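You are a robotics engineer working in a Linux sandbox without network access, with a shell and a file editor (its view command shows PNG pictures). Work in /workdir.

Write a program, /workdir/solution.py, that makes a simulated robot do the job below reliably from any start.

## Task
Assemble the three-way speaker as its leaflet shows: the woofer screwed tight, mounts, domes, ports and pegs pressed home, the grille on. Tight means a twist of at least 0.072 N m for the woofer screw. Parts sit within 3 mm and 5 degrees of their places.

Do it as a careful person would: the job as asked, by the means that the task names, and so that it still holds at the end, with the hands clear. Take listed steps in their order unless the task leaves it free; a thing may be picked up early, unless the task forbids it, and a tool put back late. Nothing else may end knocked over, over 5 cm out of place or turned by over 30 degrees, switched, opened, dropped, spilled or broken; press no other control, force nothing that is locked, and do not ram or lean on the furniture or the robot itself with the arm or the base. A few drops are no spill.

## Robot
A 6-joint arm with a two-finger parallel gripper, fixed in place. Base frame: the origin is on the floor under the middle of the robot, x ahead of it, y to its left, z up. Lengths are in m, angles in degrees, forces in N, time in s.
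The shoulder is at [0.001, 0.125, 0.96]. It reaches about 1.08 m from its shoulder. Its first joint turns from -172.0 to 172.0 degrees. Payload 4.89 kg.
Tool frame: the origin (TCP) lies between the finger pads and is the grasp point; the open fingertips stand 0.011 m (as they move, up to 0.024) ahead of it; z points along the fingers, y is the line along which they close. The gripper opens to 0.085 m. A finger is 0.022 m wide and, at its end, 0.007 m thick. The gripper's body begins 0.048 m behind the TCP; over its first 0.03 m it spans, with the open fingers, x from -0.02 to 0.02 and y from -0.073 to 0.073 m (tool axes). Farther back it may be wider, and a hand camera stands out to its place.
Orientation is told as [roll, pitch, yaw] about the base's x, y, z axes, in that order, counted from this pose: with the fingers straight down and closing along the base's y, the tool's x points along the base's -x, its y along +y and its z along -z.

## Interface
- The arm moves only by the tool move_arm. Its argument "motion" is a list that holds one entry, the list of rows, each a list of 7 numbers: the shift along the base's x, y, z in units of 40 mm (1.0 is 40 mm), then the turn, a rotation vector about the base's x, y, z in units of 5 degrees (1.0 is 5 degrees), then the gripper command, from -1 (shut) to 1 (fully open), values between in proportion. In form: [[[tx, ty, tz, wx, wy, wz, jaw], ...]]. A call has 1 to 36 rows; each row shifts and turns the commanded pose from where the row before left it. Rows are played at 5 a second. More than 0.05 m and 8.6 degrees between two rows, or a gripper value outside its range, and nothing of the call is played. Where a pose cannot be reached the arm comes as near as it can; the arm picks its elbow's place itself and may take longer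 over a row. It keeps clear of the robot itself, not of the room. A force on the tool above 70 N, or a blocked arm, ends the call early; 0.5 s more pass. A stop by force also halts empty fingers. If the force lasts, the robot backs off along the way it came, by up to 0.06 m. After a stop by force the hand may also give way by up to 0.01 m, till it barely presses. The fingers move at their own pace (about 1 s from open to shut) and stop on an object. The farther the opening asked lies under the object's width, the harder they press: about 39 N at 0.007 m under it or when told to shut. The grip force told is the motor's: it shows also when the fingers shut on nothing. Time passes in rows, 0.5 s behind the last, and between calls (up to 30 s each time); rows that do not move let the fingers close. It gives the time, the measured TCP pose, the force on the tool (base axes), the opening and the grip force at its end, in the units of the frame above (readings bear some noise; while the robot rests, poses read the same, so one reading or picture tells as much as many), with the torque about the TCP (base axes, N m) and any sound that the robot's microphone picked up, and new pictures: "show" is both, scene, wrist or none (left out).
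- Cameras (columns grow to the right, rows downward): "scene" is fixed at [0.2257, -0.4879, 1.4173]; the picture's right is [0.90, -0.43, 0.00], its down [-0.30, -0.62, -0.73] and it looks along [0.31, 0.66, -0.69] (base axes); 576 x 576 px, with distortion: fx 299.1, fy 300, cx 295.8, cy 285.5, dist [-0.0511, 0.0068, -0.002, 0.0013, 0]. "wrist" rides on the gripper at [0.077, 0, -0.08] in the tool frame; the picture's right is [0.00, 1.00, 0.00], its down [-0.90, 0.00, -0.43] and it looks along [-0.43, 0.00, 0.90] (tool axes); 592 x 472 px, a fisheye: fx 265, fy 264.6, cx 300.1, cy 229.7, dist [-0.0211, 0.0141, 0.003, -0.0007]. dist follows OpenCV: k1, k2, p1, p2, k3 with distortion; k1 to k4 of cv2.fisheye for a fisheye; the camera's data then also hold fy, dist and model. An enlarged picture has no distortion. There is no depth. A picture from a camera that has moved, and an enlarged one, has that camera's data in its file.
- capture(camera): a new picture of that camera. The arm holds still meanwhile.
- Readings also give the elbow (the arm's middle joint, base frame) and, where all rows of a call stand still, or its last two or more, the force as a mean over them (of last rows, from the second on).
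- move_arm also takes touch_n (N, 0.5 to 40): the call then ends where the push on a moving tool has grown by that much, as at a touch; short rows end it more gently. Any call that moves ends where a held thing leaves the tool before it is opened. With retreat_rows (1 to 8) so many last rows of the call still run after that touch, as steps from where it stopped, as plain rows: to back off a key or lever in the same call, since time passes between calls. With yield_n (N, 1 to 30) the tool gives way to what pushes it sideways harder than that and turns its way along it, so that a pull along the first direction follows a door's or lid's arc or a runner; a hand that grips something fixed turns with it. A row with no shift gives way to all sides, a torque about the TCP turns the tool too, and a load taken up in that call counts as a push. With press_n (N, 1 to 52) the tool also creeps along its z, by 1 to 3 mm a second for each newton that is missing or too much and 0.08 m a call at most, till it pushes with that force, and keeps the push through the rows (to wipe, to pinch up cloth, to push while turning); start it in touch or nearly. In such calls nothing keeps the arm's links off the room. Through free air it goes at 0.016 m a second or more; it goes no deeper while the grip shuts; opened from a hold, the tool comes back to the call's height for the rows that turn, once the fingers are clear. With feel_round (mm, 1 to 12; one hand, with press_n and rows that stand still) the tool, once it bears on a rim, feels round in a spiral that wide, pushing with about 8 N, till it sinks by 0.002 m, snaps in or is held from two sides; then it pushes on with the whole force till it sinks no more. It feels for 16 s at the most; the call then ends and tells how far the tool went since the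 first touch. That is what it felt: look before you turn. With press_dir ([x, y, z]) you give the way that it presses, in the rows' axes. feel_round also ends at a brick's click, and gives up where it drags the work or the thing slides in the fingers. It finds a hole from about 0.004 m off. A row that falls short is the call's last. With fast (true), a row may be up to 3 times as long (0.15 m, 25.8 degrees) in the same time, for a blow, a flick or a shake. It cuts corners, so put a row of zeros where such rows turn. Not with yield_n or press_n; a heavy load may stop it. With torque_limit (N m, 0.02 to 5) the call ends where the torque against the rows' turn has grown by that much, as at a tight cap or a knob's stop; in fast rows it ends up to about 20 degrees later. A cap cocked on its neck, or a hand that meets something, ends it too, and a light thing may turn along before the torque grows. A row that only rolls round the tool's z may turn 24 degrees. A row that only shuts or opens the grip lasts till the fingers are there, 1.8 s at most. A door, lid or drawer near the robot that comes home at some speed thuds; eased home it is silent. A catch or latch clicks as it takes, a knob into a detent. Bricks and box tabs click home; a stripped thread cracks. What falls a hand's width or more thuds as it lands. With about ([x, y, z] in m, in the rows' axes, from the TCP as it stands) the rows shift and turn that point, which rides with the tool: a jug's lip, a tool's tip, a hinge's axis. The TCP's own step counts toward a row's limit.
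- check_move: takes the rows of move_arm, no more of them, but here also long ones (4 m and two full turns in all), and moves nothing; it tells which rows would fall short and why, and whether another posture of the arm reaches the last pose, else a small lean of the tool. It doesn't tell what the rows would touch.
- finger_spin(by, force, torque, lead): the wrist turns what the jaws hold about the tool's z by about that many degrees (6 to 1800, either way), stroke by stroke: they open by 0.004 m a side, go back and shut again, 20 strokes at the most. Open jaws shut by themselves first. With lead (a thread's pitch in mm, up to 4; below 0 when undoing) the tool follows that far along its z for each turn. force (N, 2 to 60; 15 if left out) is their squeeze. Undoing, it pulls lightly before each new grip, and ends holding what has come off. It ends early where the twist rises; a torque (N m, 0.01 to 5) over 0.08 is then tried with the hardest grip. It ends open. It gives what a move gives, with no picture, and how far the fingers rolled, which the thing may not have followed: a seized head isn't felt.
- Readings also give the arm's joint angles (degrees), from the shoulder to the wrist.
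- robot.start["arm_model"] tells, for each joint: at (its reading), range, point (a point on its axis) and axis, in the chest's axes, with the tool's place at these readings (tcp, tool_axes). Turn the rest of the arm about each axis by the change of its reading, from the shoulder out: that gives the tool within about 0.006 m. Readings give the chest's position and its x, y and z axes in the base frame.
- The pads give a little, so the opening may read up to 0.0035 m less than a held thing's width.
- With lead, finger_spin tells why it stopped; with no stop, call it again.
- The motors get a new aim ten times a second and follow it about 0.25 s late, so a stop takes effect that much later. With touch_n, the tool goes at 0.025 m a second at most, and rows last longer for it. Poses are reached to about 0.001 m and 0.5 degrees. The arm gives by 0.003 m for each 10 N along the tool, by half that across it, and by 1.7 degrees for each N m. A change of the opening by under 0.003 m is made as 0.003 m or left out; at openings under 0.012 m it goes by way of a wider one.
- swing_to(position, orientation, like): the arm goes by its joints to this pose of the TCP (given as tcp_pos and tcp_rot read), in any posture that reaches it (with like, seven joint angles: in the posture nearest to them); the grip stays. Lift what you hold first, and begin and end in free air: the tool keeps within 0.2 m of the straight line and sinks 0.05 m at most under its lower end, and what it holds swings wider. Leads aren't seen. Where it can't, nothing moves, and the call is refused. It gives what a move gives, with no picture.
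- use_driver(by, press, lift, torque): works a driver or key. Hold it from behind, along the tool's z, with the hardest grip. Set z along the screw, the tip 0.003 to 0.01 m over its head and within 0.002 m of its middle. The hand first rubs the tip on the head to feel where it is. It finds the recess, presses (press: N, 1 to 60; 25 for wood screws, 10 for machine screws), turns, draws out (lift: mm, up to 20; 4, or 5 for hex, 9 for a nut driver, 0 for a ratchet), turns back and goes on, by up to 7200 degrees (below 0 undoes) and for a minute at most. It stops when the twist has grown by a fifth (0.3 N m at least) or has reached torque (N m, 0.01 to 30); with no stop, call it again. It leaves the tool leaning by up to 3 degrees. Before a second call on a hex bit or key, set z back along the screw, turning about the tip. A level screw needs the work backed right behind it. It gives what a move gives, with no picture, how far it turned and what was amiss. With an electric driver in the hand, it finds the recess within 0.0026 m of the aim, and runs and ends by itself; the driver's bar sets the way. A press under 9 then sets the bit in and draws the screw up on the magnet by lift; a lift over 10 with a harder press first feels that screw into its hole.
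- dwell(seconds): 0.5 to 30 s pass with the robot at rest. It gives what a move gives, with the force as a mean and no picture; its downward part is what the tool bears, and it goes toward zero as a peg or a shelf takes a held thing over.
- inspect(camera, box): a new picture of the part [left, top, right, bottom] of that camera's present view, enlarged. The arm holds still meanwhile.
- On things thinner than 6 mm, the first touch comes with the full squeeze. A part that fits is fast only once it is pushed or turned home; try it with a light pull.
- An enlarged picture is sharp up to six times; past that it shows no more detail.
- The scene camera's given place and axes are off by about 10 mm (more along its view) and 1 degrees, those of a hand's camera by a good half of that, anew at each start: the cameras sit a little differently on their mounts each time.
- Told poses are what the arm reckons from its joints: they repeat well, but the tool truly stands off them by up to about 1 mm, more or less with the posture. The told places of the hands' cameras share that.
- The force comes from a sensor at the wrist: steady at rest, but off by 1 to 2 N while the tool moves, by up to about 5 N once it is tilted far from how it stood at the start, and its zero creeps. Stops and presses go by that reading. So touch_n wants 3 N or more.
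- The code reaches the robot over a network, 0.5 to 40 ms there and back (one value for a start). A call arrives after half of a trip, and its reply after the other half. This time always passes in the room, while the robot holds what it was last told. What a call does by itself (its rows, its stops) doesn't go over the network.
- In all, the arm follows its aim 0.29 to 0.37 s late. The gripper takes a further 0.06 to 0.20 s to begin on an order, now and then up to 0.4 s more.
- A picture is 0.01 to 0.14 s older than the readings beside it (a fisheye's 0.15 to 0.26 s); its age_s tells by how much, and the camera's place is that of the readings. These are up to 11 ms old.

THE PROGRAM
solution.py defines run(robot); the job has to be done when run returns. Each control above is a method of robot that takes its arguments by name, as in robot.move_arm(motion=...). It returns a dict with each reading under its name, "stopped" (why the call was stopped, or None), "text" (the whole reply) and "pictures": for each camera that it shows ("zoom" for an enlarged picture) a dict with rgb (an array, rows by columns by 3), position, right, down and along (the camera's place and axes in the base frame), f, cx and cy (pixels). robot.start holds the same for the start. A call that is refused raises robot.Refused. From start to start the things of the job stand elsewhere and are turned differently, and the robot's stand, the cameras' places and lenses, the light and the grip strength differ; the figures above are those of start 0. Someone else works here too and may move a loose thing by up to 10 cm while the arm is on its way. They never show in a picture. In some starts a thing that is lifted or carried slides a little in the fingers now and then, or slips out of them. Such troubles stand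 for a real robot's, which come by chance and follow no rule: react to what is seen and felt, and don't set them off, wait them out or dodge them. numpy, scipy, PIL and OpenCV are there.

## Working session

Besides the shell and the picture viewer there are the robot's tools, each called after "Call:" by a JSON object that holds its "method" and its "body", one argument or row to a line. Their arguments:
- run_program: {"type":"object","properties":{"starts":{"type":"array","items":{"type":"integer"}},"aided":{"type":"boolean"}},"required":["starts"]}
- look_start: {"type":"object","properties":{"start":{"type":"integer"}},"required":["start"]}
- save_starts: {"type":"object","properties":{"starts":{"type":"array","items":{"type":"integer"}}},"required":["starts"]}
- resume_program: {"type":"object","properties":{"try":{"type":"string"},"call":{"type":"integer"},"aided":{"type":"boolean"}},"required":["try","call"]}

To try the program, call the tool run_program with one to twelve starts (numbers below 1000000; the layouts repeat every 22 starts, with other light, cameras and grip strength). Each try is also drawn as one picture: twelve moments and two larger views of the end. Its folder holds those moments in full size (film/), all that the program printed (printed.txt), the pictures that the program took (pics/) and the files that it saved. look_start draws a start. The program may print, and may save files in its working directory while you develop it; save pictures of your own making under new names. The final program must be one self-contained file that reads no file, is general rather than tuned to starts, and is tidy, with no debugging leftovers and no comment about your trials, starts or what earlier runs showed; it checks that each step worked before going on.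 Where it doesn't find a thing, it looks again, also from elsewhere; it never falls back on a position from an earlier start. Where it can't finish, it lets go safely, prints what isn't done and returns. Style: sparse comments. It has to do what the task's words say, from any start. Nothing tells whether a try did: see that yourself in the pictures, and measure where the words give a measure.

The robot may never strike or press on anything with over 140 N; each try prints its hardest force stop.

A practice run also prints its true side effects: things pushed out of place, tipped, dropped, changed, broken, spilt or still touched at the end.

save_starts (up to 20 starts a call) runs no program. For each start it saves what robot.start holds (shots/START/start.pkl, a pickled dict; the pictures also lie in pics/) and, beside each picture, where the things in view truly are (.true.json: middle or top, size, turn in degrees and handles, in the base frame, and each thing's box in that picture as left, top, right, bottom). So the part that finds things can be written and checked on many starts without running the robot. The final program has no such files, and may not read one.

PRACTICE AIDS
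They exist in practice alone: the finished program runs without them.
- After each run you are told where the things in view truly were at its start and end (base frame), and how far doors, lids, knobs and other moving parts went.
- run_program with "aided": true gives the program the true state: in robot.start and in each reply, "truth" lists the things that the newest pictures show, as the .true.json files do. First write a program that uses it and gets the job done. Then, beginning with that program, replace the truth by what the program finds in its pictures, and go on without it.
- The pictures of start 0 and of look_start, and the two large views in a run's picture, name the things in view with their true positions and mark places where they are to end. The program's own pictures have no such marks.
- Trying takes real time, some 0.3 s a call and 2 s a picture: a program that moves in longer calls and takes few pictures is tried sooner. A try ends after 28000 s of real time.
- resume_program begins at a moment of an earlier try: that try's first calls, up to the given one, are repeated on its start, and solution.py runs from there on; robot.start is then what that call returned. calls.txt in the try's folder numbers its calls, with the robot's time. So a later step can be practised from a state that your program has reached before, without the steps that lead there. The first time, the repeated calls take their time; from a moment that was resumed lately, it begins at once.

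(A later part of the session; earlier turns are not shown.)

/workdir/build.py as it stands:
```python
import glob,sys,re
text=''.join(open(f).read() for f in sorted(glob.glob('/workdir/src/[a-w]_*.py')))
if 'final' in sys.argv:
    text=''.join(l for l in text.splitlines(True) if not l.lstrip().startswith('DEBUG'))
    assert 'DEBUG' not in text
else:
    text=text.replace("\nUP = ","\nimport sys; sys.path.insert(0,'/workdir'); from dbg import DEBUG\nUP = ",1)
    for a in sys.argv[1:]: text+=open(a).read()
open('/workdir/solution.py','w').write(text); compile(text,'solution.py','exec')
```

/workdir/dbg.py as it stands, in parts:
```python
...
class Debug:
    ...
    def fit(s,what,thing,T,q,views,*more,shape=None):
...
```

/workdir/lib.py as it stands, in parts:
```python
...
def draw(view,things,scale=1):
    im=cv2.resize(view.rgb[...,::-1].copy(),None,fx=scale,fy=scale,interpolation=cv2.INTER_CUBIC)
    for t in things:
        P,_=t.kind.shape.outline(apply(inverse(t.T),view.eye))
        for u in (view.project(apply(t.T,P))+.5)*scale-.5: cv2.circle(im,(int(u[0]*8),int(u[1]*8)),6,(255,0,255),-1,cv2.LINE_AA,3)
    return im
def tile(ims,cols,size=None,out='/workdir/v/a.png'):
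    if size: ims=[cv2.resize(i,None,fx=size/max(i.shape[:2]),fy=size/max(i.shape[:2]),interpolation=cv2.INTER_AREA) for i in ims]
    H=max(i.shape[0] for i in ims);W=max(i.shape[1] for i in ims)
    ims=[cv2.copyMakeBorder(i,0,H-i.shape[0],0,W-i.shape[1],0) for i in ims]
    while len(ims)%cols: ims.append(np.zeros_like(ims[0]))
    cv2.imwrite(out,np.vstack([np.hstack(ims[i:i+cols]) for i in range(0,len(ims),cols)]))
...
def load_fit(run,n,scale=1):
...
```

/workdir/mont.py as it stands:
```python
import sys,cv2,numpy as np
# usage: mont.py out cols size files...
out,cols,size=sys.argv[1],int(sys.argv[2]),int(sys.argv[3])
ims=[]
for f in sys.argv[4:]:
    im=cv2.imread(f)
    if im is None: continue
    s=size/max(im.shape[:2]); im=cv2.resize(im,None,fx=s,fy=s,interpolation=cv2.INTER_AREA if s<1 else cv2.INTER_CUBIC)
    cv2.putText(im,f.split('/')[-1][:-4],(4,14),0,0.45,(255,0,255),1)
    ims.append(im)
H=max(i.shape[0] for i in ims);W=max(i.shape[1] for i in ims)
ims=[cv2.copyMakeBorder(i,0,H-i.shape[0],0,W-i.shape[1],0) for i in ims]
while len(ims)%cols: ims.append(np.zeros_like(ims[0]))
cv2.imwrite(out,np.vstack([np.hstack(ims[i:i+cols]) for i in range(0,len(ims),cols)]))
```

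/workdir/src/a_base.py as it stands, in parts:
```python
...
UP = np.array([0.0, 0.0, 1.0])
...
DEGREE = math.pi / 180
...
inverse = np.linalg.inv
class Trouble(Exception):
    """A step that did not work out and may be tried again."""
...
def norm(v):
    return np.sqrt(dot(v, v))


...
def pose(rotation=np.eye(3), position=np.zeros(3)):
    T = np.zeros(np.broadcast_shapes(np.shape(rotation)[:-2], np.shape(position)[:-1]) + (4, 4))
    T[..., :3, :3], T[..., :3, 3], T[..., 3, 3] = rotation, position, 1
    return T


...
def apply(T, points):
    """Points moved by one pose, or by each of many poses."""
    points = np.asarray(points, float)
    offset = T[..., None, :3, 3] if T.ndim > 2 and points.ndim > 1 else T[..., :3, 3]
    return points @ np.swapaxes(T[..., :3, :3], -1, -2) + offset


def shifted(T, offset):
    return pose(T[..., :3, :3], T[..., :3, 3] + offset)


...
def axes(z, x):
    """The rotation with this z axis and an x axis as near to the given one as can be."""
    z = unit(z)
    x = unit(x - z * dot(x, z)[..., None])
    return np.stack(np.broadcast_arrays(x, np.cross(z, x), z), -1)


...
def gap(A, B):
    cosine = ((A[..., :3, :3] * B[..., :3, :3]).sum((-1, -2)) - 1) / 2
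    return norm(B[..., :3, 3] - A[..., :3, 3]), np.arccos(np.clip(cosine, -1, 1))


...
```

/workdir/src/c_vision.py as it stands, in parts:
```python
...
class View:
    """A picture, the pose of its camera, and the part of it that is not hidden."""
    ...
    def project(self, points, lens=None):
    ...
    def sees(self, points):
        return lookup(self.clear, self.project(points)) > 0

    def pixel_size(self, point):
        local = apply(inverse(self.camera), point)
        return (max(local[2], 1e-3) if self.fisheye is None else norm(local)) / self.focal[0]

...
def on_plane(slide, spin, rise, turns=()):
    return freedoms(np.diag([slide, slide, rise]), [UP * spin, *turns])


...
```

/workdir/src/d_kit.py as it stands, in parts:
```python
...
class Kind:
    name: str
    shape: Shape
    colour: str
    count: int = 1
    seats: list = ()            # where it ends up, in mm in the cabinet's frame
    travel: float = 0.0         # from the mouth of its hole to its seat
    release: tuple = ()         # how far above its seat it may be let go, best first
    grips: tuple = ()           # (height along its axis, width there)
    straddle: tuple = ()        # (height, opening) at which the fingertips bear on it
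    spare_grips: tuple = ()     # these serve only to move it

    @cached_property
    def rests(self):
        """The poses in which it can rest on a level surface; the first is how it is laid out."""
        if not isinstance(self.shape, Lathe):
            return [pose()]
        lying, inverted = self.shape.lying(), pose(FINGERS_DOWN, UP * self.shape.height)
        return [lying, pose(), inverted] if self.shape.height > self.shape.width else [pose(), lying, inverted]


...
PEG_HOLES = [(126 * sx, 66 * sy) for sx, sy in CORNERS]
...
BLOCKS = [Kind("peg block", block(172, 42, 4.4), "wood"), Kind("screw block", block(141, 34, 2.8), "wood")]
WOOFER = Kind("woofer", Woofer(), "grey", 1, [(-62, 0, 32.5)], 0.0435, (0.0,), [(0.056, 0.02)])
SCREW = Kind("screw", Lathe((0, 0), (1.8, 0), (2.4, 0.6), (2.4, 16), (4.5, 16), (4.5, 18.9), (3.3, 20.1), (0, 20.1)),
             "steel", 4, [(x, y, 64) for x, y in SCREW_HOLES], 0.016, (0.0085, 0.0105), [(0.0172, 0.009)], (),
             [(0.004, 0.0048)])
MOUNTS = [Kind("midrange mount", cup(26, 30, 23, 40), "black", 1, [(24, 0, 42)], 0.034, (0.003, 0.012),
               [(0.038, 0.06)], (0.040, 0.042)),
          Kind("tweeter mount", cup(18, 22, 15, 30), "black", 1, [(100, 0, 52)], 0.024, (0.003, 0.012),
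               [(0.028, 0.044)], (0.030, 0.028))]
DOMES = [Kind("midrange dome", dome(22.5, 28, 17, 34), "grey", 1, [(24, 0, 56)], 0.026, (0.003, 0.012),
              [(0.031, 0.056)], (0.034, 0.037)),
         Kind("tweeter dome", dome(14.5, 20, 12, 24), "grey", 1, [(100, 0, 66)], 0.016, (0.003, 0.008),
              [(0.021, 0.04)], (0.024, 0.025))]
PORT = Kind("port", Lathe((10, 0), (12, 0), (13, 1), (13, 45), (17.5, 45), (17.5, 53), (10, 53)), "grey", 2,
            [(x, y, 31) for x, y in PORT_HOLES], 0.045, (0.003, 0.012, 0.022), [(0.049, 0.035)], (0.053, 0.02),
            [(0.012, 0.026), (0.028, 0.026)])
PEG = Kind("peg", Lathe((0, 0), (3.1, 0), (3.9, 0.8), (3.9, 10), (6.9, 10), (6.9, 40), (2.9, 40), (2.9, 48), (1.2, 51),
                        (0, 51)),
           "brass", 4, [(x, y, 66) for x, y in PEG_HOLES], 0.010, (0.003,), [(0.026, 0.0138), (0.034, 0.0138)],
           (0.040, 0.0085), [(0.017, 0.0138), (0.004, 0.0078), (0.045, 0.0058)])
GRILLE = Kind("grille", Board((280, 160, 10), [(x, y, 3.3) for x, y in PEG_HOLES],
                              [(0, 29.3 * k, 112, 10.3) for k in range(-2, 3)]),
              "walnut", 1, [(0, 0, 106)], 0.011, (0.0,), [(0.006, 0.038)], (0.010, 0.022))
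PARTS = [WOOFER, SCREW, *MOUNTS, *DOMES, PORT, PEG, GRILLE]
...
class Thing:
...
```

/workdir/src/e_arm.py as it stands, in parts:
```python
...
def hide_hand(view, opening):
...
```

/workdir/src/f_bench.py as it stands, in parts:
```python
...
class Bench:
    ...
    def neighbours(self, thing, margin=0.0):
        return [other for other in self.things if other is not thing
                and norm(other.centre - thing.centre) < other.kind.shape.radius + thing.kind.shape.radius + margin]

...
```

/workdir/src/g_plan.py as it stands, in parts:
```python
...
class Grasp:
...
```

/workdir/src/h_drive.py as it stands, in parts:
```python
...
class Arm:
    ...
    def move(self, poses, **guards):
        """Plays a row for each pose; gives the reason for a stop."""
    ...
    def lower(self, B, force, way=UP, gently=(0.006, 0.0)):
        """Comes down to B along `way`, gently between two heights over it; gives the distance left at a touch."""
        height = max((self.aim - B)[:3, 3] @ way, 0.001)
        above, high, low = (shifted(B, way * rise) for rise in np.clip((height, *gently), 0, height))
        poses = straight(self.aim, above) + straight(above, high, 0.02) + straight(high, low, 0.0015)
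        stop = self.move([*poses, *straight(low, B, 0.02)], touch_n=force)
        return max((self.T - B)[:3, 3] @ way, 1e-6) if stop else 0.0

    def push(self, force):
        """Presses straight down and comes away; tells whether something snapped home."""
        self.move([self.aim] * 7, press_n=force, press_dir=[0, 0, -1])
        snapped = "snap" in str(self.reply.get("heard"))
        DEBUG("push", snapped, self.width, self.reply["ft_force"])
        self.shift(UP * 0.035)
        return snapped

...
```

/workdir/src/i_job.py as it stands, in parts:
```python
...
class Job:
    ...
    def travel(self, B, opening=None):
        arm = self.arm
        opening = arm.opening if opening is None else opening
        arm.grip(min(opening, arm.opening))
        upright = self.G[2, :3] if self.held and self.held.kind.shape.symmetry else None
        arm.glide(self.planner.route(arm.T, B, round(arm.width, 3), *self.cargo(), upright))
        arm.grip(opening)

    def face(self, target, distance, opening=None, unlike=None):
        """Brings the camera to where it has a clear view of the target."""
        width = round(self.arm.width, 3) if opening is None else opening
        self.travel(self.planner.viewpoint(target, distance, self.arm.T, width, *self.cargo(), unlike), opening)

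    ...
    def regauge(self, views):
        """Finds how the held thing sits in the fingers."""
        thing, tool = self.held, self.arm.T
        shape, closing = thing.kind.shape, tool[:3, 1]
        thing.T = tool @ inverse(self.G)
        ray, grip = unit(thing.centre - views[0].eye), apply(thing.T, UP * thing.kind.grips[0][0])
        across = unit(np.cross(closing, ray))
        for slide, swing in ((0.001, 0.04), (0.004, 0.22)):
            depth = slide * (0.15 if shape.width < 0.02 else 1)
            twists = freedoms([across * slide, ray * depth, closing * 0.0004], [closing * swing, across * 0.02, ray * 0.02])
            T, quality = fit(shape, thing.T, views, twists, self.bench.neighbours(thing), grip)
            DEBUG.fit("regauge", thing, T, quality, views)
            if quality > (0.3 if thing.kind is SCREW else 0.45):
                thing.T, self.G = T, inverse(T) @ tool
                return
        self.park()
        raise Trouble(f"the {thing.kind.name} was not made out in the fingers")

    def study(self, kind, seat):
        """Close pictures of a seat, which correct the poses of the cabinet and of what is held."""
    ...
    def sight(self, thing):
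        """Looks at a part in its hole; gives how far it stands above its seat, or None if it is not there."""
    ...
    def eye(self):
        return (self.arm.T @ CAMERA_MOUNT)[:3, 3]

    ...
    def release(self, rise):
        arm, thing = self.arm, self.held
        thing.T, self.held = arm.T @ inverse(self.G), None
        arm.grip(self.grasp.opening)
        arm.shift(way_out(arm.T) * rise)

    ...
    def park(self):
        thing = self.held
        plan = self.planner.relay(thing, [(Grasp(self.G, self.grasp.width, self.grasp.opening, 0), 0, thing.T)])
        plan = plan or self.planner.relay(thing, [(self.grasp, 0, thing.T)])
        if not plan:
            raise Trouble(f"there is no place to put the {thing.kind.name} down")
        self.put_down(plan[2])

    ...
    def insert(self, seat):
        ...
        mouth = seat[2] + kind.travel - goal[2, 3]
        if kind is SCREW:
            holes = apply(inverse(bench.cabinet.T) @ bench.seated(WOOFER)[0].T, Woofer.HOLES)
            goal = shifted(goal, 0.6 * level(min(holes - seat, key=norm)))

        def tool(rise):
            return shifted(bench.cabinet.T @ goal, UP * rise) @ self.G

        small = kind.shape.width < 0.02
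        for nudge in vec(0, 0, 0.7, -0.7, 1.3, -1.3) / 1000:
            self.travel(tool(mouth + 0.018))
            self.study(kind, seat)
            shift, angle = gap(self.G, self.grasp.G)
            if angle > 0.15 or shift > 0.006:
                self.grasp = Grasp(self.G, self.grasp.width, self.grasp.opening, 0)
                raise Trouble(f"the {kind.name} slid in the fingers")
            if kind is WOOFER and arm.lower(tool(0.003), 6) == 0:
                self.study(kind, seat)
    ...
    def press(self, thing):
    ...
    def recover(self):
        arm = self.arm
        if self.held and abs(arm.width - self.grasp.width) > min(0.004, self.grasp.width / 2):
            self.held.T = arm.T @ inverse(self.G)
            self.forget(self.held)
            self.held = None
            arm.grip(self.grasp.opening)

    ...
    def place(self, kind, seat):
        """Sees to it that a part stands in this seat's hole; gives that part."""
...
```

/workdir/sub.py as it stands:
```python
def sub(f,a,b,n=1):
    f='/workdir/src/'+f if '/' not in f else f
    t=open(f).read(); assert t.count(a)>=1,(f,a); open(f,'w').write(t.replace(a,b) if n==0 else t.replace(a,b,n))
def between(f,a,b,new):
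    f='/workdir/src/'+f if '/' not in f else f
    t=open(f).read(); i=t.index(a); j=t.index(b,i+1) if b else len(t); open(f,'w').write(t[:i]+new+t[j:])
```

```bash
cd /workdir && grep "XX\|regauge\|plan\|sight" runs/032_start45/log.txt | cut -c1-520 | sed 's/  */ /g'
```

```text
 349.8 231 plan screw direct True cost 2.11/3.84 grasp 1.10 w 9/20 lean 52>30 r 0.71>0.81 z 791.6
 374.0 261 #2 regauge screw q 0.61 d [-0.05 0.14 0.7 ] rot [ 0.62 2.83 -0.03]
 376.9 267 XX screw lowered off [1.5 0.06 0. ] depth -0.7307 xy [1.47 0.8 ] rot 0.4455 [0.2, -0.3, 0.2] None 0.0087 | stopped in row 7: the force on the tool changed by as much as was asked; the commanded pose now lies on the row's line, as far along as the tool got {"joints allow a turn about the tool's z of": [150.0, -190.0], 'stopped in row 7': "the force on the tool changed by as much as was asked; the commanded pose now lies on the row's line, as far along as the tool got"}
 382.3 281 XX screw felt depth 7.669 xy [-0.83 0.9 ] rot 0.7089 [0.2, -0.9, 1.1] None 0.0087 | stopped in row 5: it sank and bears again, or is held from two sides; the commanded pose is now the measured one {'mean force': [-0.16, -0.65, 4.71], "joints allow a turn about the tool's z of": [150.0, -190.0], 'the tool went since the first touch': [-0.0026, 0.0001, -0.0083], 'stopped in row 5': 'it sank and bears again, or is held from two sides; the commanded pose is now the measured one'}
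 382.3 283 #4 regauge screw q 0.7 d [-0.08 -0.46 -0.64] rot [-0.53 -1.27 -0. ]
 385.1 292 #7 sight screw q 0.85 d [-0.19 -0. 0.74] rot [ 0.34 -1.75 0. ] [-0.04 -0.12 5.24]
 385.1 292 XX sight 0.005243
 385.1 294 plan midrange mount direct True cost 0.31/0.80 grasp 0.25 w 60/71 lean 0>0 r 0.62>0.83 z 763.8
 401.9 313 #9 regauge midrange mount q 0.85 d [ 0.39 0.19 -0.87] rot [ 0.12 0.15 -0. ]
 404.8 318 XX midrange mount lowered off [ 1.95 -0.43 -0. ] depth 1.58 xy [ 1.54 -0.76] rot 0.3638 [0.1, 0.9, -0.6] None 0.0593 | stopped in row 9: the force on the tool changed by as much as was asked; the commanded pose now lies on the row's line, as far along as the tool got {"joints allow a turn about the tool's z of": [130.0, -210.0], 'stopped in row 9': "the force on the tool changed by as much as was asked; the commanded pose now lies on the row's line, as far along as the tool got"}
 410.7 339 XX midrange mount felt depth 32.98 xy [ 0.44 -0.36] rot 1.554 [0.0, 0.0, 0.6] None 0.0593 | stopped in row 5: it sank and bears again, or is held from two sides; the commanded pose is now the measured one {'mean force': [-2.28, 0.79, 4.73], "joints allow a turn about the tool's z of": [130.0, -210.0], 'the tool went since the first touch': [-0.0011, 0.0, -0.0317], 'stopped in row 5': 'it sank and bears again, or is held from two sides; the commanded pose is now the measured one'}
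 410.7 340 #11 regauge midrange mount q 0.8 d [ 0.49 0.03 -0.24] rot [-0.09 -1.2 0.01]
 413.1 345 #14 sight midrange mount q 0.89 d [ 0.31 -0.13 -2.1 ] rot [0.05 0.22 0. ] [-0.25 -0.08 -0.1 ]
 413.1 345 XX sight -0.0001043
 413.1 348 plan port direct True cost 0.63/2.08 grasp 0.16 w 35/46 lean 39>45 r 0.60>0.78 z 761.8
 434.7 368 #16 regauge port q 0.82 d [ 0.77 -0.01 0.02] rot [ 0.4 -0.32 -0. ]
 437.4 372 XX port lowered off [-1.37 1.27 0. ] depth 0.02471 xy [-1.68 1.23] rot 0.183 [-0.1, -0.8, 0.0] None 0.0348 | stopped in row 8: the force on the tool changed by as much as was asked; the commanded pose now lies on the row's line, as far along as the tool got {"joints allow a turn about the tool's z of": [110.0, -230.0], 'stopped in row 8': "the force on the tool changed by as much as was asked; the commanded pose now lies on the row's line, as far along as the tool got"}
 453.8 403 XX port felt depth 38.92 xy [-1.38 -1.37] rot 1.31 [1.4, -1.6, 1.2] None 0.0348 | stopped in row 5: it sank and bears again, or is held from two sides; the commanded pose is now the measured one {'mean force': [0.29, -1.2, 6.76], "joints allow a turn about the tool's z of": [110.0, -230.0], 'the tool went since the first touch': [0.0, -0.0026, -0.0387], 'stopped in row 5': 'it sank and bears again, or is held from two sides; the commanded pose is now the measured one'}
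 453.8 405 #18 regauge port q 0.77 d [ 0.9 -0.14 2.32] rot [-0.11 -1.51 0.02]
 456.3 409 #21 sight port q 0.95 d [ 0.1 -0.13 -1.04] rot [ 0.22 0.22 -0. ] [-0.01 0.02 0.96]
 456.3 409 XX sight 0.0009612
 461.0 418 plan peg direct False cost 1.18/2.65 grasp 0.40 w 14/25 lean 0>0 r 0.80>0.67 z 727.0
 484.9 442 plan peg direct True cost 1.48/1.99 grasp 0.50 w 14/25 lean 53>38 r 0.67>0.75 z 788.0
 488.8 447 plan peg direct True cost 1.38/1.90 grasp 0.50 w 14/25 lean 53>38 r 0.68>0.75 z 788.0
 504.0 465 #26 regauge peg q 0.79 d [-0.1 0.23 0.1 ] rot [ 2.66 -1.83 0.03]
 507.1 470 XX peg lowered off [0. 0. 0.] depth 2.893 xy [-0.01 -0.18] rot 0.2539 [0.1, 0.6, -0.4] None 0.0137 | stopped in row 9: the force on the tool changed by as much as was asked; the commanded pose now lies on the row's line, as far along as the tool got {"joints allow a turn about the tool's z of": [190.0, -160.0], 'stopped in row 9': "the force on the tool changed by as much as was asked; the commanded pose now lies on the row's line, as far along as the tool got"}
 508.8 474 XX peg press 10 depth 4.793 xy [ 0.29 -0.18] rot 0.5192 [-1.3, -0.5, 8.6] None 0.0137 | {'mean force': [-1.37, -0.44, 6.88], "joints allow a turn about the tool's z of": [190.0, -160.0]}
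 510.4 478 XX peg press 14 depth 5.793 xy [0.69 0.12] rot 0.9105 [-1.6, -0.4, 13.2] None 0.0137 | {'mean force': [-1.36, -0.16, 11.77], "joints allow a turn about the tool's z of": [190.0, -160.0]}
 512.0 483 XX peg press 18 depth 7.193 xy [0.59 0.32] rot 1.304 [-0.3, 1.1, 16.7] None 0.0137 | {'mean force': [-0.58, 0.86, 16.01], "joints allow a turn about the tool's z of": [190.0, -160.0]}
 513.7 487 XX peg press 22 depth 10.09 xy [0.59 0.42] rot 1.403 [-1.3, 2.1, 18.5] None 0.0137 | {'mean force': [-1.18, 1.5, 18.03], "joints allow a turn about the tool's z of": [190.0, -160.0]}
 515.3 491 XX peg press 26 depth 15.29 xy [0.99 0.42] rot 1.603 [-1.6, 0.6, 22.6] None 0.0137 | {'mean force': [-1.73, 1.1, 21.41], "joints allow a turn about the tool's z of": [190.0, -160.0]}
 516.9 496 XX peg press 30 depth 20.39 xy [0.59 0.52] rot 1.425 [-2.2, 1.1, 26.8] None 0.0137 | {'mean force': [-1.98, 1.14, 24.15], "joints allow a turn about the tool's z of": [190.0, -160.0]}
 516.9 498 #28 regauge peg q 0.3 d [ 0.15 -0.14 -0. ] rot [0.17 0.67 0.01]
 516.9 498 #29 regauge peg q 0.53 d [ 2.26 2.66 10.23] rot [-7.71 6.71 0.02]
 521.5 508 #32 sight peg q 0.93 d [0.46 0.14 0.26] rot [-1.7 1.82 -0. ] [-0.16 0.69 2.28]
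 521.5 508 XX sight 0.00228
 521.5 509 plan peg direct True cost 2.08/2.62 grasp 1.10 w 14/25 lean 53>38 r 0.68>0.81 z 788.0
 542.9 528 #34 regauge peg q 0.78 d [0.12 0.19 0.11] rot [ 0.62 0.19 -0. ]
 545.7 534 XX peg lowered off [ 1.42 -0.73 -0. ] depth 0.09714 xy [ 1.57 -0.59] rot 0.2779 [0.2, -0.5, 0.5] None 0.0141 | stopped in row 8: the force on the tool changed by as much as was asked; the commanded pose now lies on the row's line, as far along as the tool got {"joints allow a turn about the tool's z of": [130.0, -220.0], 'stopped in row 8': "the force on the tool changed by as much as was asked; the commanded pose now lies on the row's line, as far along as the tool got"}
 553.9 556 XX peg felt depth 17 xy [-0.73 1.01] rot 9.726 [0.9, -2.7, -0.4] snap 0.0141 | stopped in row 5: it sank and bears again, or is held from two sides; the commanded pose is now the measured one {'mean force': [-0.43, -1.45, 10.4], "joints allow a turn about the tool's z of": [130.0, -220.0], 'the tool went since the first touch': [-0.0021, 0.0014, -0.0166], 'heard': 'snap', 'stopped in row 5': 'it sank and bears again, or is held from two sides; the commanded pose is now the measured one'}
 553.9 559 #36 regauge peg q 0.47 d [ 0.43 -0.15 3.33] rot [ 0.59 1.15 -0.03]
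 556.7 566 #39 sight peg q 0.83 d [ 0.19 -0.14 -2.13] rot [-0.28 -0.33 0. ] [-0.43 -0.03 -0.13]
 556.7 566 XX sight -0.0001322
```

```bash
cd /workdir && cat runs/031_start24/printed.txt | cut -c1-150; T=$(grep "===== peg 1" runs/031_start24/log.txt | awk '{print $1}'); ./lg 031_start24 $T 4000 | grep -v "examine\|grip peg\|regauge peg" | cut -c1-140
```

```text
the screw does not go into its hole; trying again
the screw does not go into its hole; trying again
the screw does not go into its hole; trying again
the screw does not go into its hole; trying again
the peg is not in its place; trying again
the grille does not go home; trying again
the grille does not go home; trying again
the grille does not go home; trying again
the grille does not go home; trying again
the grille does not go home; trying again
the grille does not go home
Not done: grille home
1310.5 ===== peg 1 home
1310.5 plan peg direct True cost 1.97/2.48 grasp 1.10 w 14/25 lean 53>38 r 0.53>0.80 z 788.8
1334.0 insert peg left 0 of 7 off [0.49 0.17 3.03] [0.1, -0.8, 5.4]
1337.1 #152 sight peg q 0.26 d [-0.19 -0.37 7.07] rot [1.53 -0.38 -0. ] [0.21 0.23 9.08]
1342.3 #154 sight peg q 0.59 d [0.67 0.96 5.28] rot [-3.57 -1.94 -0. ] [0.62 -1.53 7.34]
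1352.7 push False 0.0115 [6.4, 0.0, 28.4]
1355.4 #157 sight peg q 0.13 d [0.56 0.3 0.95] rot [-0.4 3.02 -0.02] [0.17 -0.89 8.3 ]
1360.2 #159 sight peg q 0.15 d [0.49 1.79 -3.85] rot [2.47 -0.35 0.01] [3.14 0.01 3.46]
1360.2 plan peg direct True cost 2.02/2.51 grasp 1.10 w 14/25 lean 53>38 r 0.35>0.80 z 789.0
1383.6 insert peg left 6.14 of 7 off [0.11 0.11 6.14] [0.9, 0.6, 0.8]
1389.6 insert peg left 6.399 of 7 off [-0.11 -0.14 6.4 ] [0.7, 0.8, 1.0]
1396.1 insert peg left 3.126 of 7 off [0.85 -0.22 3.13] [0.4, -0.1, 0.7]
1398.7 #168 sight peg q 0.76 d [0.21 0.01 4.81] rot [-0.27 -0.39 0. ] [0.18 -0.35 6.82]
1409.3 push True 0.0128 [-6.0, -4.1, 36.7]
1411.5 ===== peg 2 home
1415.6 plan peg direct False cost 1.91/3.17 grasp 0.80 w 8/19 lean 12>0 r 0.59>0.65 z 727.5
1424.8 plan peg direct False cost 2.82/3.54 grasp 1.50 w 51/62 lean 30>0 r 0.59>0.76 z 727.5
1455.6 plan peg direct True cost 1.53/2.07 grasp 0.50 w 14/25 lean 53>38 r 0.76>0.57 z 788.3
1478.8 insert peg left 2.678 of 7 off [-0.08 -0.22 2.68] [0.2, -1.1, -3.1]
1481.3 #177 sight peg q 0.91 d [0.04 -0.47 4. ] rot [1.58 -0.53 -0. ] [0.36 -0.03 6.01]
1491.7 push True 0.008 [-4.2, 2.0, 36.0]
1494.3 ===== peg 3 home
1494.3 plan peg direct False cost 2.17/3.32 grasp 0.91 w 51/62 lean 0>0 r 0.41>0.55 z 727.5
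1520.7 plan peg direct True cost 1.57/2.09 grasp 0.50 w 14/25 lean 53>38 r 0.55>0.64 z 788.0
1527.6 plan peg direct True cost 1.41/1.93 grasp 0.50 w 14/25 lean 53>38 r 0.55>0.64 z 788.0
1546.6 insert peg left 0 of 7 off [0.06 -0.3 2.91] [0.2, -0.2, 5.2]
1549.7 #185 sight peg q 0.89 d [0.31 -0.4 3.96] rot [0.52 1.19 0. ] [-0.28 0.04 5.97]
1559.6 push True 0.0091 [-6.8, -0.3, 36.5]
1562.2 ===== peg 4 home
1569.9 plan peg direct False cost 1.92/3.08 grasp 0.91 w 51/62 lean 0>0 r 0.80>0.76 z 727.5
1602.9 plan peg direct True cost 1.51/2.03 grasp 0.50 w 14/25 lean 53>38 r 0.76>0.85 z 788.3
1609.3 plan peg direct True cost 1.40/1.92 grasp 0.50 w 14/25 lean 53>38 r 0.78>0.85 z 788.3
1611.4 plan peg direct True cost 1.39/1.91 grasp 0.50 w 14/25 lean 53>38 r 0.78>0.85 z 788.3
1630.3 insert peg left 0 of 7 off [-0.13 0.53 3.2 ] [0.1, -0.7, 5.6]
1633.8 #195 sight peg q 0.87 d [0.36 -0.28 3.71] rot [0.77 1.05 0. ] [-0.04 0.12 5.71]
1645.6 push True 0.0091 [-7.4, -1.2, 34.7]
1648.2 ===== grille home
1648.2 plan grille direct True cost 0.55/0.68 grasp 0.25 w 38/49 lean 0>0 r 0.63>0.71 z 825.4
1661.9 grip grille width 0.0376 miss [0.19 -0.17 -0.15] left 0 air 3.291
1668.5 #198 regauge grille q 0.84 d [0.36 -0.04 -0.43] rot [-0.01 -0.15 0.09]
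1672.0 insert grille left 5.893 of 11 off [-0.1 -0.05 4.89] [1.3, 0.1, 0.0]
1674.6 #201 sight grille q 0.71 d [-0.33 -0.47 1.02] rot [-0.39 0.2 0.08] [-0.61 -0.1 3.02]
1682.0 push False 0.0221 [-0.4, -0.8, 14.0]
1684.7 #204 sight grille q 0.81 d [0.11 0.12 1.07] rot [-0.29 0.19 -0.05] [-0.47 -0.1 4.1 ]
1690.9 push False 0.0221 [0.1, -1.0, 14.0]
1693.5 #207 sight grille q 0.83 d [-0.03 0.34 0.21] rot [-0.25 0.24 -0.05] [-0.28 0.15 4.31]
1699.8 push False 0.0224 [-2.8, 0.0, 14.4]
1702.4 #210 sight grille q 0.85 d [0.2 0.11 0.09] rot [-0.27 0.17 -0.06] [-0.09 0.08 4.4 ]
1708.6 push False 0.0221 [-0.9, -0.8, 14.4]
1711.2 #213 sight grille q 0.84 d [-0.12 0.21 0.17] rot [-0.21 0.2 -0.04] [-0.05 0.31 4.57]
1717.4 push False 0.0224 [-3.3, -0.4, 16.1]
1720.1 #216 sight grille q 0.88 d [0.25 0.11 0.15] rot [-0.16 0.06 -0.02] [0.19 0.21 4.72]
1726.3 push False 0.0224 [-2.2, -0.5, 15.9]
1728.9 #219 sight grille q 0.86 d [-0.01 -0.02 0.15] rot [-0.12 0.09 0. ] [0.15 0.2 4.87]
```

```bash
cd /workdir && R=runs/031_start24; ls $R/film; ls $R | grep -v "^f[0-9]"; python3 mont.py v/a.png 2 760 $R/f198.jpg $R/f201.jpg $R/f219.jpg $(ls $R/film/* | tail -1)
```

```text
00_0s.png
01_49s.png
02_121s.png
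03_185s.png
04_263s.png
05_414s.png
06_582s.png
07_895s.png
08_1052s.png
09_1235s.png
10_1528s.png
11_1731s.png
calls.txt
film
film.png
log.txt
moves.pkl
pics
printed.txt
solution.py
start.pkl
state01.pkl
state02.pkl
state03.pkl
state04.pkl
state05.pkl
state06.pkl
state07.pkl
state08.pkl
state09.pkl
state10.pkl
state11.pkl
state12.pkl
state13.pkl
state14.pkl
state15.pkl
state16.pkl
state17.pkl
state18.pkl
state19.pkl
```

View /workdir/v/a.png

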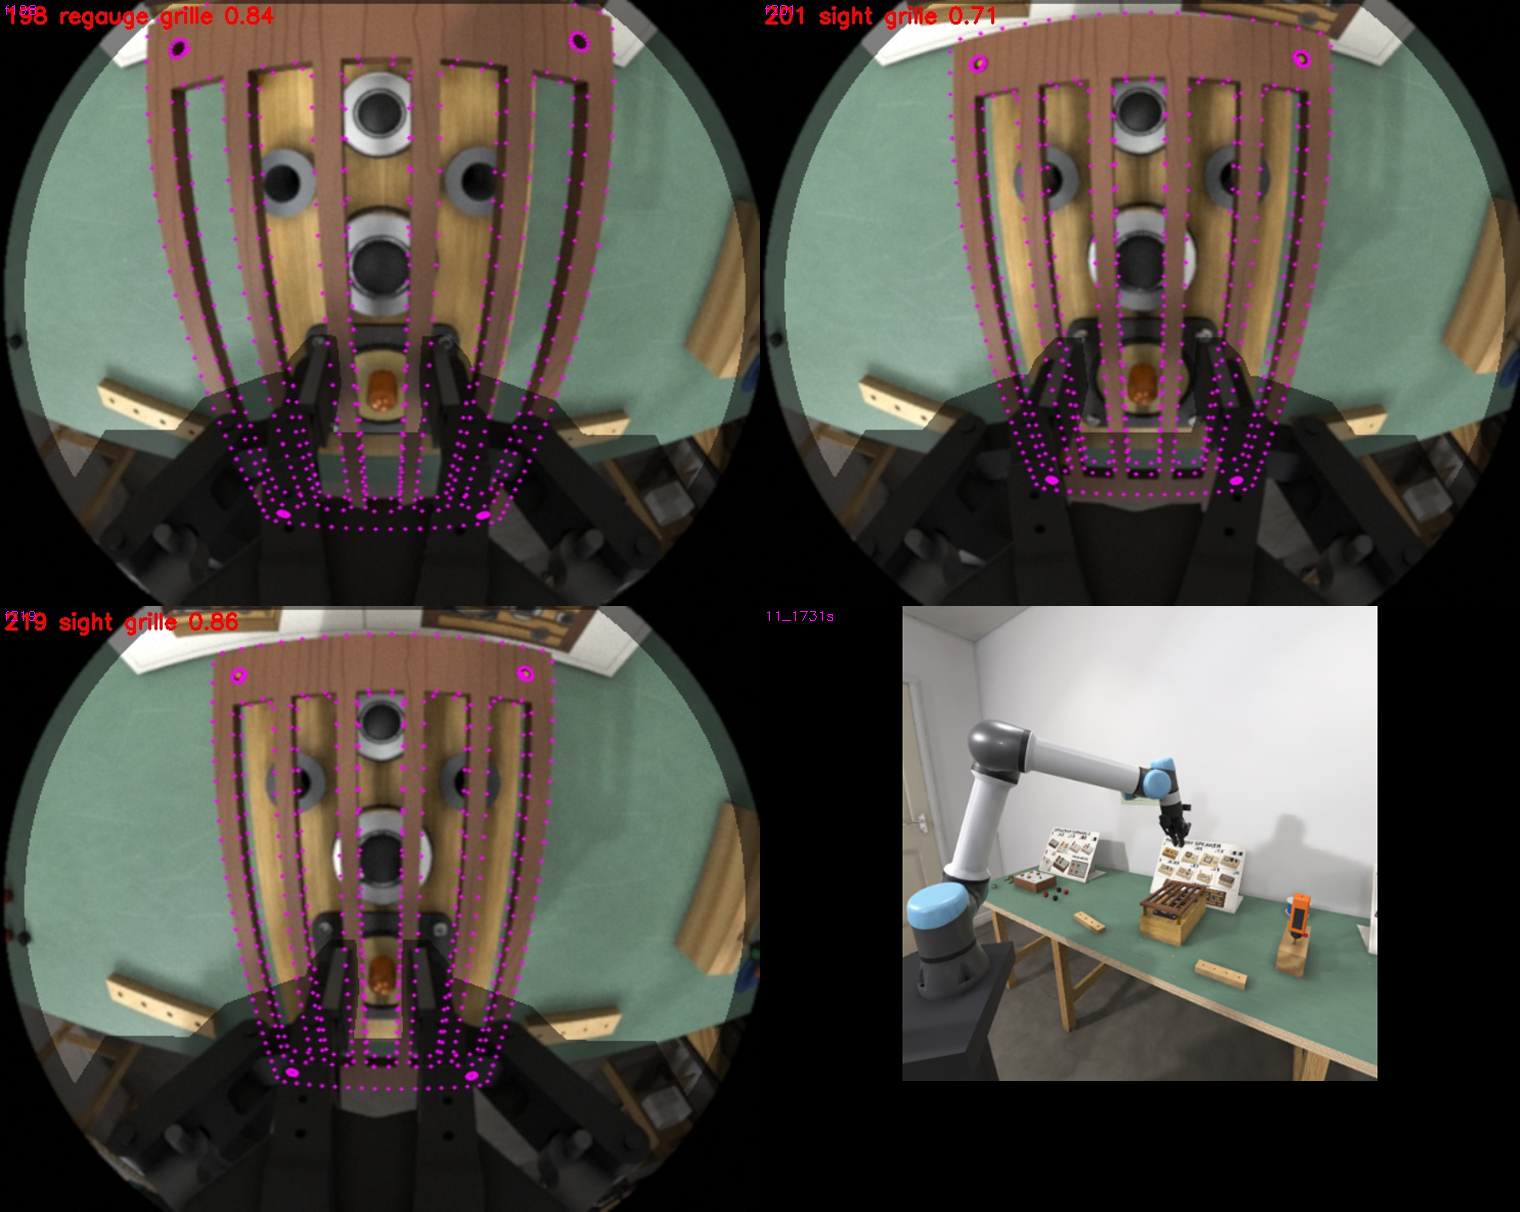

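```bash
cd /workdir && cat > t49.py <<'E'
from lib import *
R='runs/031_start24'
d,b,t,views=load_fit(R,219)
T,q=fit(GRILLE.shape,d['T'],views,on_plane(0.001,0.01,0.003,np.eye(3)[:2]*0.03))
for _ in range(3): T,q=fit(GRILLE.shape,T,views,on_plane(0.001,0.01,0.003,np.eye(3)[:2]*0.03))
C=b.cabinet.T
print(q, apply(inverse(C)@T,[(x/1000,y/1000,0) for x,y in PEG_HOLES])*1000)
ims=[]
for n in (152,154,157,168,177,185,195):
    d,b,t,views=load_fit(R,n); C=b.cabinet.T
    seat=min(np.array(PEG.seats)/1000,key=lambda s:norm(apply(C,s)-d['T'][:3,3]))
    best=[]
    for rise in (0.003,0.006,):
        T0=C@pose(position=seat+UP*rise)
        T,q=fit(PEG.shape,T0,views,on_plane(0.0003,1e-6,0.002,np.eye(3)[:2]*0.08),pivot=apply(C,seat+UP*0.009))
        best.append((T,q))
    T,q=max(best,key=second); L_=inverse(C)@T
    print(n,seat*1000,round(q,2),(L_[:3,3]-seat)*1000,'tilt',L_[:2,2]/DEGREE)
    t.T=T; ims.append(draw(views[0],[t]))
tile(ims,4,380)
E
python3 t49.py
```

```text
0.8551532033426184 [[-125.9086  -65.3834  116.5554]
 [ 125.896   -66.1949  106.666 ]
 [ 126.2828   65.8009  105.6842]
 [-125.5217   66.6124  115.5736]]
152 [126.  66.  66.] 0.48 [-0.7762  0.241   2.8361] tilt [ 8.6849 -2.2864]
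154 [126.  66.  66.] 0.48 [-0.2688 -0.3883  3.4786] tilt [2.5493 3.158 ]
157 [126.  66.  66.] 0.18 [-0.5171 -0.0334  8.3317] tilt [ 9.6666 -1.9321]
168 [126.  66.  66.] 0.68 [ 0.1203 -0.1094  6.9207] tilt [-0.0481  0.411 ]
177 [-126.   66.   66.] 0.82 [ 0.2183 -0.072   5.6309] tilt [-2.2513 -1.2151]
185 [-126.  -66.   66.] 0.78 [-0.194   0.0119  5.6026] tilt [ 0.6129 -2.4012]
195 [126. -66.  66.] 0.78 [-0.0197  0.1125  5.2756] tilt [ 0.486  -2.5781]
```

View /workdir/v/a.png

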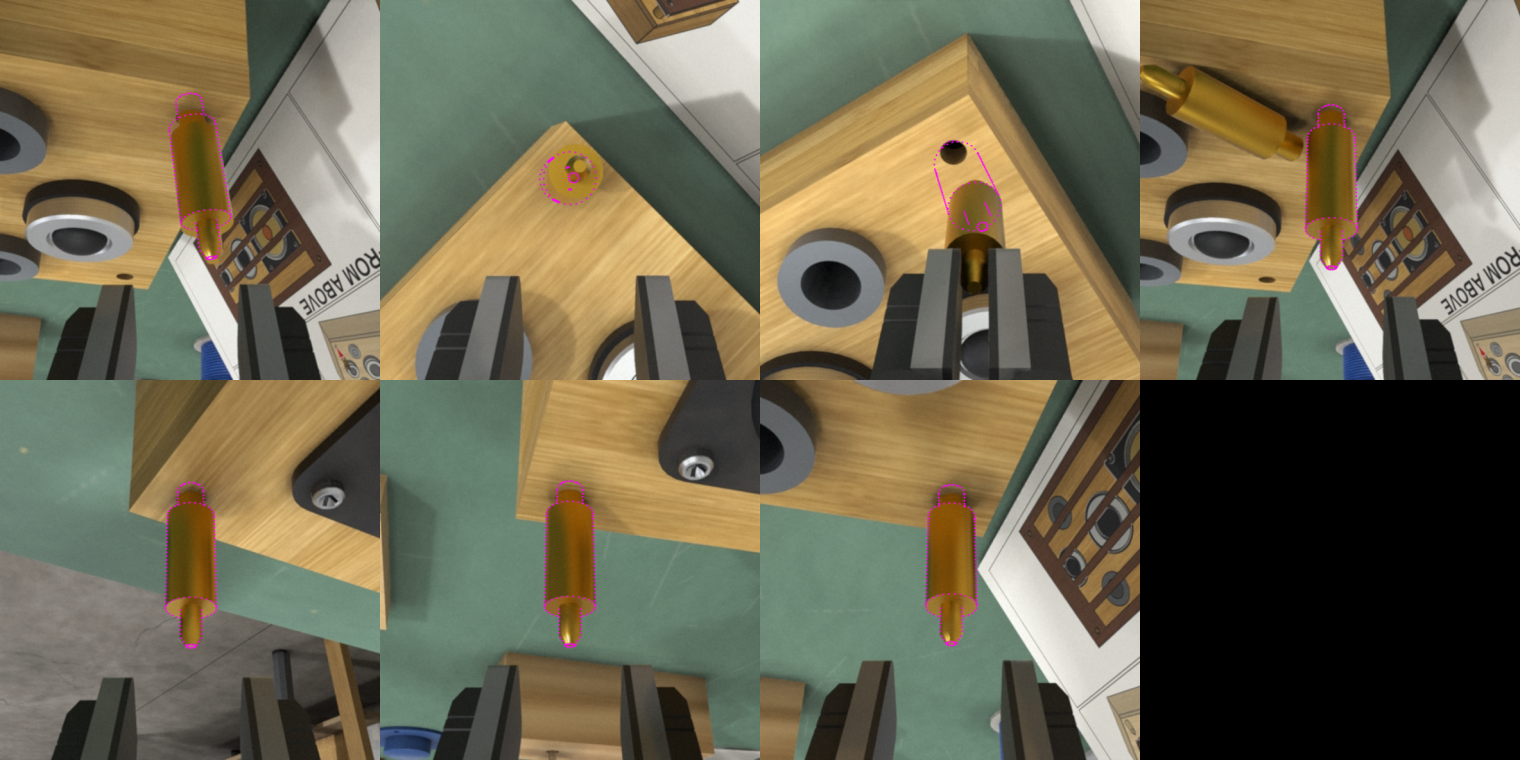

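```bash
cd /workdir && cat >> lib.py <<'E'
def load_pics(run,t0,t1,lens,width=0.085):
    import json
    from PIL import Image
    calls=[l.split() for l in open(f'/workdir/runs/{run}/calls.txt') if l[0].isdigit()]
    times=[float(c[1]) for c in calls if c[3] in ('capture','inspect')]
    files=sorted(glob.glob(f'/workdir/runs/{run}/pics/*.json'),key=lambda f:int(f.split('/')[-1].split('_')[0]))[2:]
    out=[]
    for f,t in zip(files,times):
        if t0<=t<=t1:
            d=json.load(open(f)); d['rgb']=np.array(Image.open(f[:-4]+'png').convert('RGB')); v=View(d,lens); hide_hand(v,width); v.time=t; v.name=f.split('/')[-1]; out.append(v)
    return out
E
cat > t50.py <<'E'
from lib import *
R='runs/031_start24'
d,b,t,views=load_fit(R,198); C=b.cabinet.T
V=load_pics('031_start24',1492,1740,views[0].lens,0.03)
print(len(V)); ims=[]
for k in (0,1,2,3):
  seat=np.array(PEG.seats[k])/1000
  t0=(1410,1492,1560,1646)[k]
  for v in V:
    T0=C@pose(position=seat); th=Thing(PEG,T0)
    if v.time>t0 and v.time<1668 and v.sees(th.skin).mean()>0.8 and v.pixel_size(th.centre)<0.0012:
        T,q=fit(PEG.shape,T0,[v],on_plane(0.0005,1e-6,0.0005,np.eye(3)[:2]*0.05),pivot=apply(C,seat+UP*0.009)); L_=inverse(C)@T
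        print(k+1,v.time,v.name,round(v.pixel_size(th.centre)*1000,2),round(q,2),(L_[:3,3]-seat)*1000,'tilt',L_[:2,2]/DEGREE)
        th.T=T; im=draw(v,[th],3); u=(v.project(th.centre)*3).astype(int); ims.append(cv2.getRectSubPix(im,(300,300),tuple(map(float,u))))
tile(ims,5)
E
python3 t50.py
```

```text
38
1 1566.9 883_zoom.json 0.54 0.77 [ 0.0658 -0.0423  0.0087] tilt [-0.0497  0.3312]
1 1567.0 884_wrist.json 1.15 0.74 [ 0.0309 -0.0866  0.0072] tilt [0.1541 0.4642]
1 1569.9 886_zoom.json 0.18 0.65 [-0.012   0.1699  0.0633] tilt [0.3882 0.2621]
1 1570.0 887_zoom.json 0.19 0.66 [-0.0386  0.0672  0.0575] tilt [0.6674 0.4067]
1 1584.8 890_zoom.json 0.17 0.74 [-0.1706 -0.0409  0.0862] tilt [ 0.5067 -0.0478]
```

```bash
cd /workdir && cat sub.py && python3 - <<'E'
from sub import *
between('i_job.py','''        small = kind.shape.width < 0.02
        for nudge''','''        self.park()
        raise Trouble(f"the {kind.name} does not go into its hole")''','''        def depth():
            return mouth - (arm.T - tool(0))[2, 3]

        for _ in range(3):
            self.travel(tool(mouth + 0.018))
            self.study(kind, seat)
            shift, angle = gap(self.G, self.grasp.G)
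            if angle > 0.15 or shift > 0.006:
                self.grasp = Grasp(self.G, self.grasp.width, self.grasp.opening, 0)
                raise Trouble(f"the {kind.name} slid in the fingers")
            if kind is WOOFER and arm.lower(tool(0.003), 6) == 0:
                self.study(kind, seat)
            arm.lower(tool(-0.001 * (kind.release == (0.0,))), 6, gently=(mouth + 0.003, mouth - 0.008))
            DEBUG("insert", kind.name, "depth", depth() * 1000, "of", mouth * 1000, "off", (arm.T - tool(0))[:3, 3] * 1000, arm.reply["ft_force"])
            if depth() < (kind.entry if kind is PEG else mouth - 0.0015):
                arm.feel(6 if kind is SCREW else 10)
                DEBUG("felt", depth() * 1000, "off", (arm.T - tool(0))[:3, 3] * 1000, gap(arm.T, tool(0))[1] / DEGREE)
            if depth() > kind.entry:
                if kind is PEG:
                    arm.lower(shifted(arm.T, -UP * (kind.travel - depth() + 0.006)), 26, gently=(0.0, 0.0))
                    DEBUG("driven", depth() * 1000, arm.reply["ft_force"], arm.reply.get("heard"))
                self.release(0.025 + kind.shape.height / 3)
                thing.seat = seat
                return thing
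            arm.shift(UP * (depth() + 0.016))
''')
sub('h_drive.py','''    def push(self, force):''','''    def feel(self, force):
        """Feels round for the hole that the held part bears on the rim of, and follows it down."""
        self.move([self.aim] * 5, press_n=force, press_dir=[0, 0, -1], feel_round=3)

    def push(self, force):''')
sub('d_kit.py','''    release: tuple = ()  ''','''    entry: float = 0.0          # how deep in its hole it stands by itself
    release: tuple = ()  ''')
for a,b in (('0.0435, (0.0,)','0.0435, 0.041, (0.0,)'),('0.016, (0.0085','0.016, 0.004, (0.0085'),('0.034, (0.003','0.034, 0.012, (0.003'),('0.024, (0.003','0.024, 0.01, (0.003'),
   ('0.026, (0.003','0.026, 0.01, (0.003'),('0.016, (0.003','0.016, 0.006, (0.003'),('0.045, (0.003','0.045, 0.015, (0.003'),('0.010, (0.003,)','0.010, 0.0023, (0.003,)'),('0.011, (0.0,)','0.011, 0.0085, (0.0,)')):
    sub('d_kit.py',a,b)
E
grep -n "Kind(" -A2 src/d_kit.py | cut -c1-170
```

```text
def sub(f,a,b,n=1):
    f='/workdir/src/'+f if '/' not in f else f
    t=open(f).read(); assert t.count(a)>=1,(f,a); open(f,'w').write(t.replace(a,b) if n==0 else t.replace(a,b,n))
def between(f,a,b,new):
    f='/workdir/src/'+f if '/' not in f else f
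    t=open(f).read(); i=t.index(a); j=t.index(b,i+1) if b else len(t); open(f,'w').write(t[:i]+new+t[j:])
48:CABINET = Kind("cabinet", Board((280, 160, 76), CABINET_HOLES, symmetry=1), "wood")
49:BLOCKS = [Kind("peg block", block(172, 42, 4.4), "wood"), Kind("screw block", block(141, 34, 2.8), "wood")]
50:WOOFER = Kind("woofer", Woofer(), "grey", 1, [(-62, 0, 32.5)], 0.0435, 0.041, (0.0,), [(0.056, 0.02)])
51:SCREW = Kind("screw", Lathe((0, 0), (1.8, 0), (2.4, 0.6), (2.4, 16), (4.5, 16), (4.5, 18.9), (3.3, 20.1), (0, 20.1)),
52-             "steel", 4, [(x, y, 64) for x, y in SCREW_HOLES], 0.016, 0.004, (0.0085, 0.0105), [(0.0172, 0.009)], (),
53-             [(0.004, 0.0048)])
54:MOUNTS = [Kind("midrange mount", cup(26, 30, 23, 40), "black", 1, [(24, 0, 42)], 0.034, 0.012, (0.003, 0.012),
55-               [(0.038, 0.06)], (0.040, 0.042)),
56:          Kind("tweeter mount", cup(18, 22, 15, 30), "black", 1, [(100, 0, 52)], 0.024, 0.01, (0.003, 0.012),
57-               [(0.028, 0.044)], (0.030, 0.028))]
58:DOMES = [Kind("midrange dome", dome(22.5, 28, 17, 34), "grey", 1, [(24, 0, 56)], 0.026, 0.01, (0.003, 0.012),
59-              [(0.031, 0.056)], (0.034, 0.037)),
60:         Kind("tweeter dome", dome(14.5, 20, 12, 24), "grey", 1, [(100, 0, 66)], 0.016, 0.006, (0.003, 0.008),
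61-              [(0.021, 0.04)], (0.024, 0.025))]
62:PORT = Kind("port", Lathe((10, 0), (12, 0), (13, 1), (13, 45), (17.5, 45), (17.5, 53), (10, 53)), "grey", 2,
63-            [(x, y, 31) for x, y in PORT_HOLES], 0.045, 0.015, (0.003, 0.012, 0.022), [(0.049, 0.035)], (0.053, 0.02),
64-            [(0.012, 0.026), (0.028, 0.026)])
65:PEG = Kind("peg", Lathe((0, 0), (3.1, 0), (3.9, 0.8), (3.9, 10), (6.9, 10), (6.9, 40), (2.9, 40), (2.9, 48), (1.2, 51),
66-                        (0, 51)),
67-           "brass", 4, [(x, y, 66) for x, y in PEG_HOLES], 0.010, 0.0023, (0.003,), [(0.026, 0.0138), (0.034, 0.0138)],
--
69:GRILLE = Kind("grille", Board((280, 160, 10), [(x, y, 3.3) for x, y in PEG_HOLES],
70-                              [(0, 29.3 * k, 112, 10.3) for k in range(-2, 3)]),
71-              "walnut", 1, [(0, 0, 106)], 0.011, 0.0085, (0.0,), [(0.006, 0.038)], (0.010, 0.022))
```

```bash
cd /workdir && python3 - <<'E'
from sub import *
between('i_job.py','''        twists = on_plane(0.0006, 0.01, 0.003''','''    def confirm''','''        cabinet, play = bench.cabinet.T, 0.06 if kind is PEG else np.clip(0.001 / kind.shape.radius, 0.02, 0.03)
        mouth = apply(cabinet, thing.seat + UP * kind.travel)
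        twists = on_plane(0.0005, 0.01, 0.003, np.eye(3)[:2] * play)
        upright = cabinet @ pose(axes(UP, cabinet[:3, :3].T @ thing.T[:3, 0]), thing.seat)
        T, quality = thing.T, 0.0
        for guess in [thing.T] + [shifted(upright, UP * rise) for rise in np.arange(0, kind.travel - 0.001, 0.004)]:
            if quality < 0.68:
                T, quality = max((T, quality), fit(kind.shape, guess, views, twists, bench.neighbours(thing), mouth),
                                 key=second)
        rise, astray = (T - upright)[2, 3], norm(apply(inverse(T), mouth)[:2])
        DEBUG.fit("sight", thing, T, quality, views, "rise", round(rise * 1000, 2), "astray", round(astray * 1000, 2), "tilt", (inverse(cabinet) @ T)[:2, 2] / DEGREE)
        if quality < (0.3 if kind is SCREW else 0.42) or astray > 0.0025 or rise > kind.travel - 0.0005:
            return None
        thing.T = T
        return rise

''')
E
cat > x1.py <<'E'
seats={k:list(np.array(k.seats)/1000) for k in PARTS}
def look(t,what):
    job.face(t.centre+UP*0.02,0.15); job.sight(t); e=job.eye
    job.face(t.centre+UP*0.02,0.15,unlike=e); job.sight(t); DEBUG('XX looked',what)
lower=arm.lower
for n in range(4):
  try:
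    if n<2: arm.lower=lambda B,f,*a,**k: 0 if f>20 else lower(B,f,*a,**k)
    else: arm.lower=lower
    t=job.place(PEG,seats[PEG][n]); DEBUG('XX placed',n)
    job.press(t); look(t,n)
  except Trouble as e: DEBUG('XX trouble',e); job.recover()
job.press(job.place(GRILLE,seats[GRILLE][0]))
E
python3 resume.py 031_start45 19 : x1.py
```

```text
['108 348.7 s move_arm', '109 348.7 s inspect'] 348.7
```

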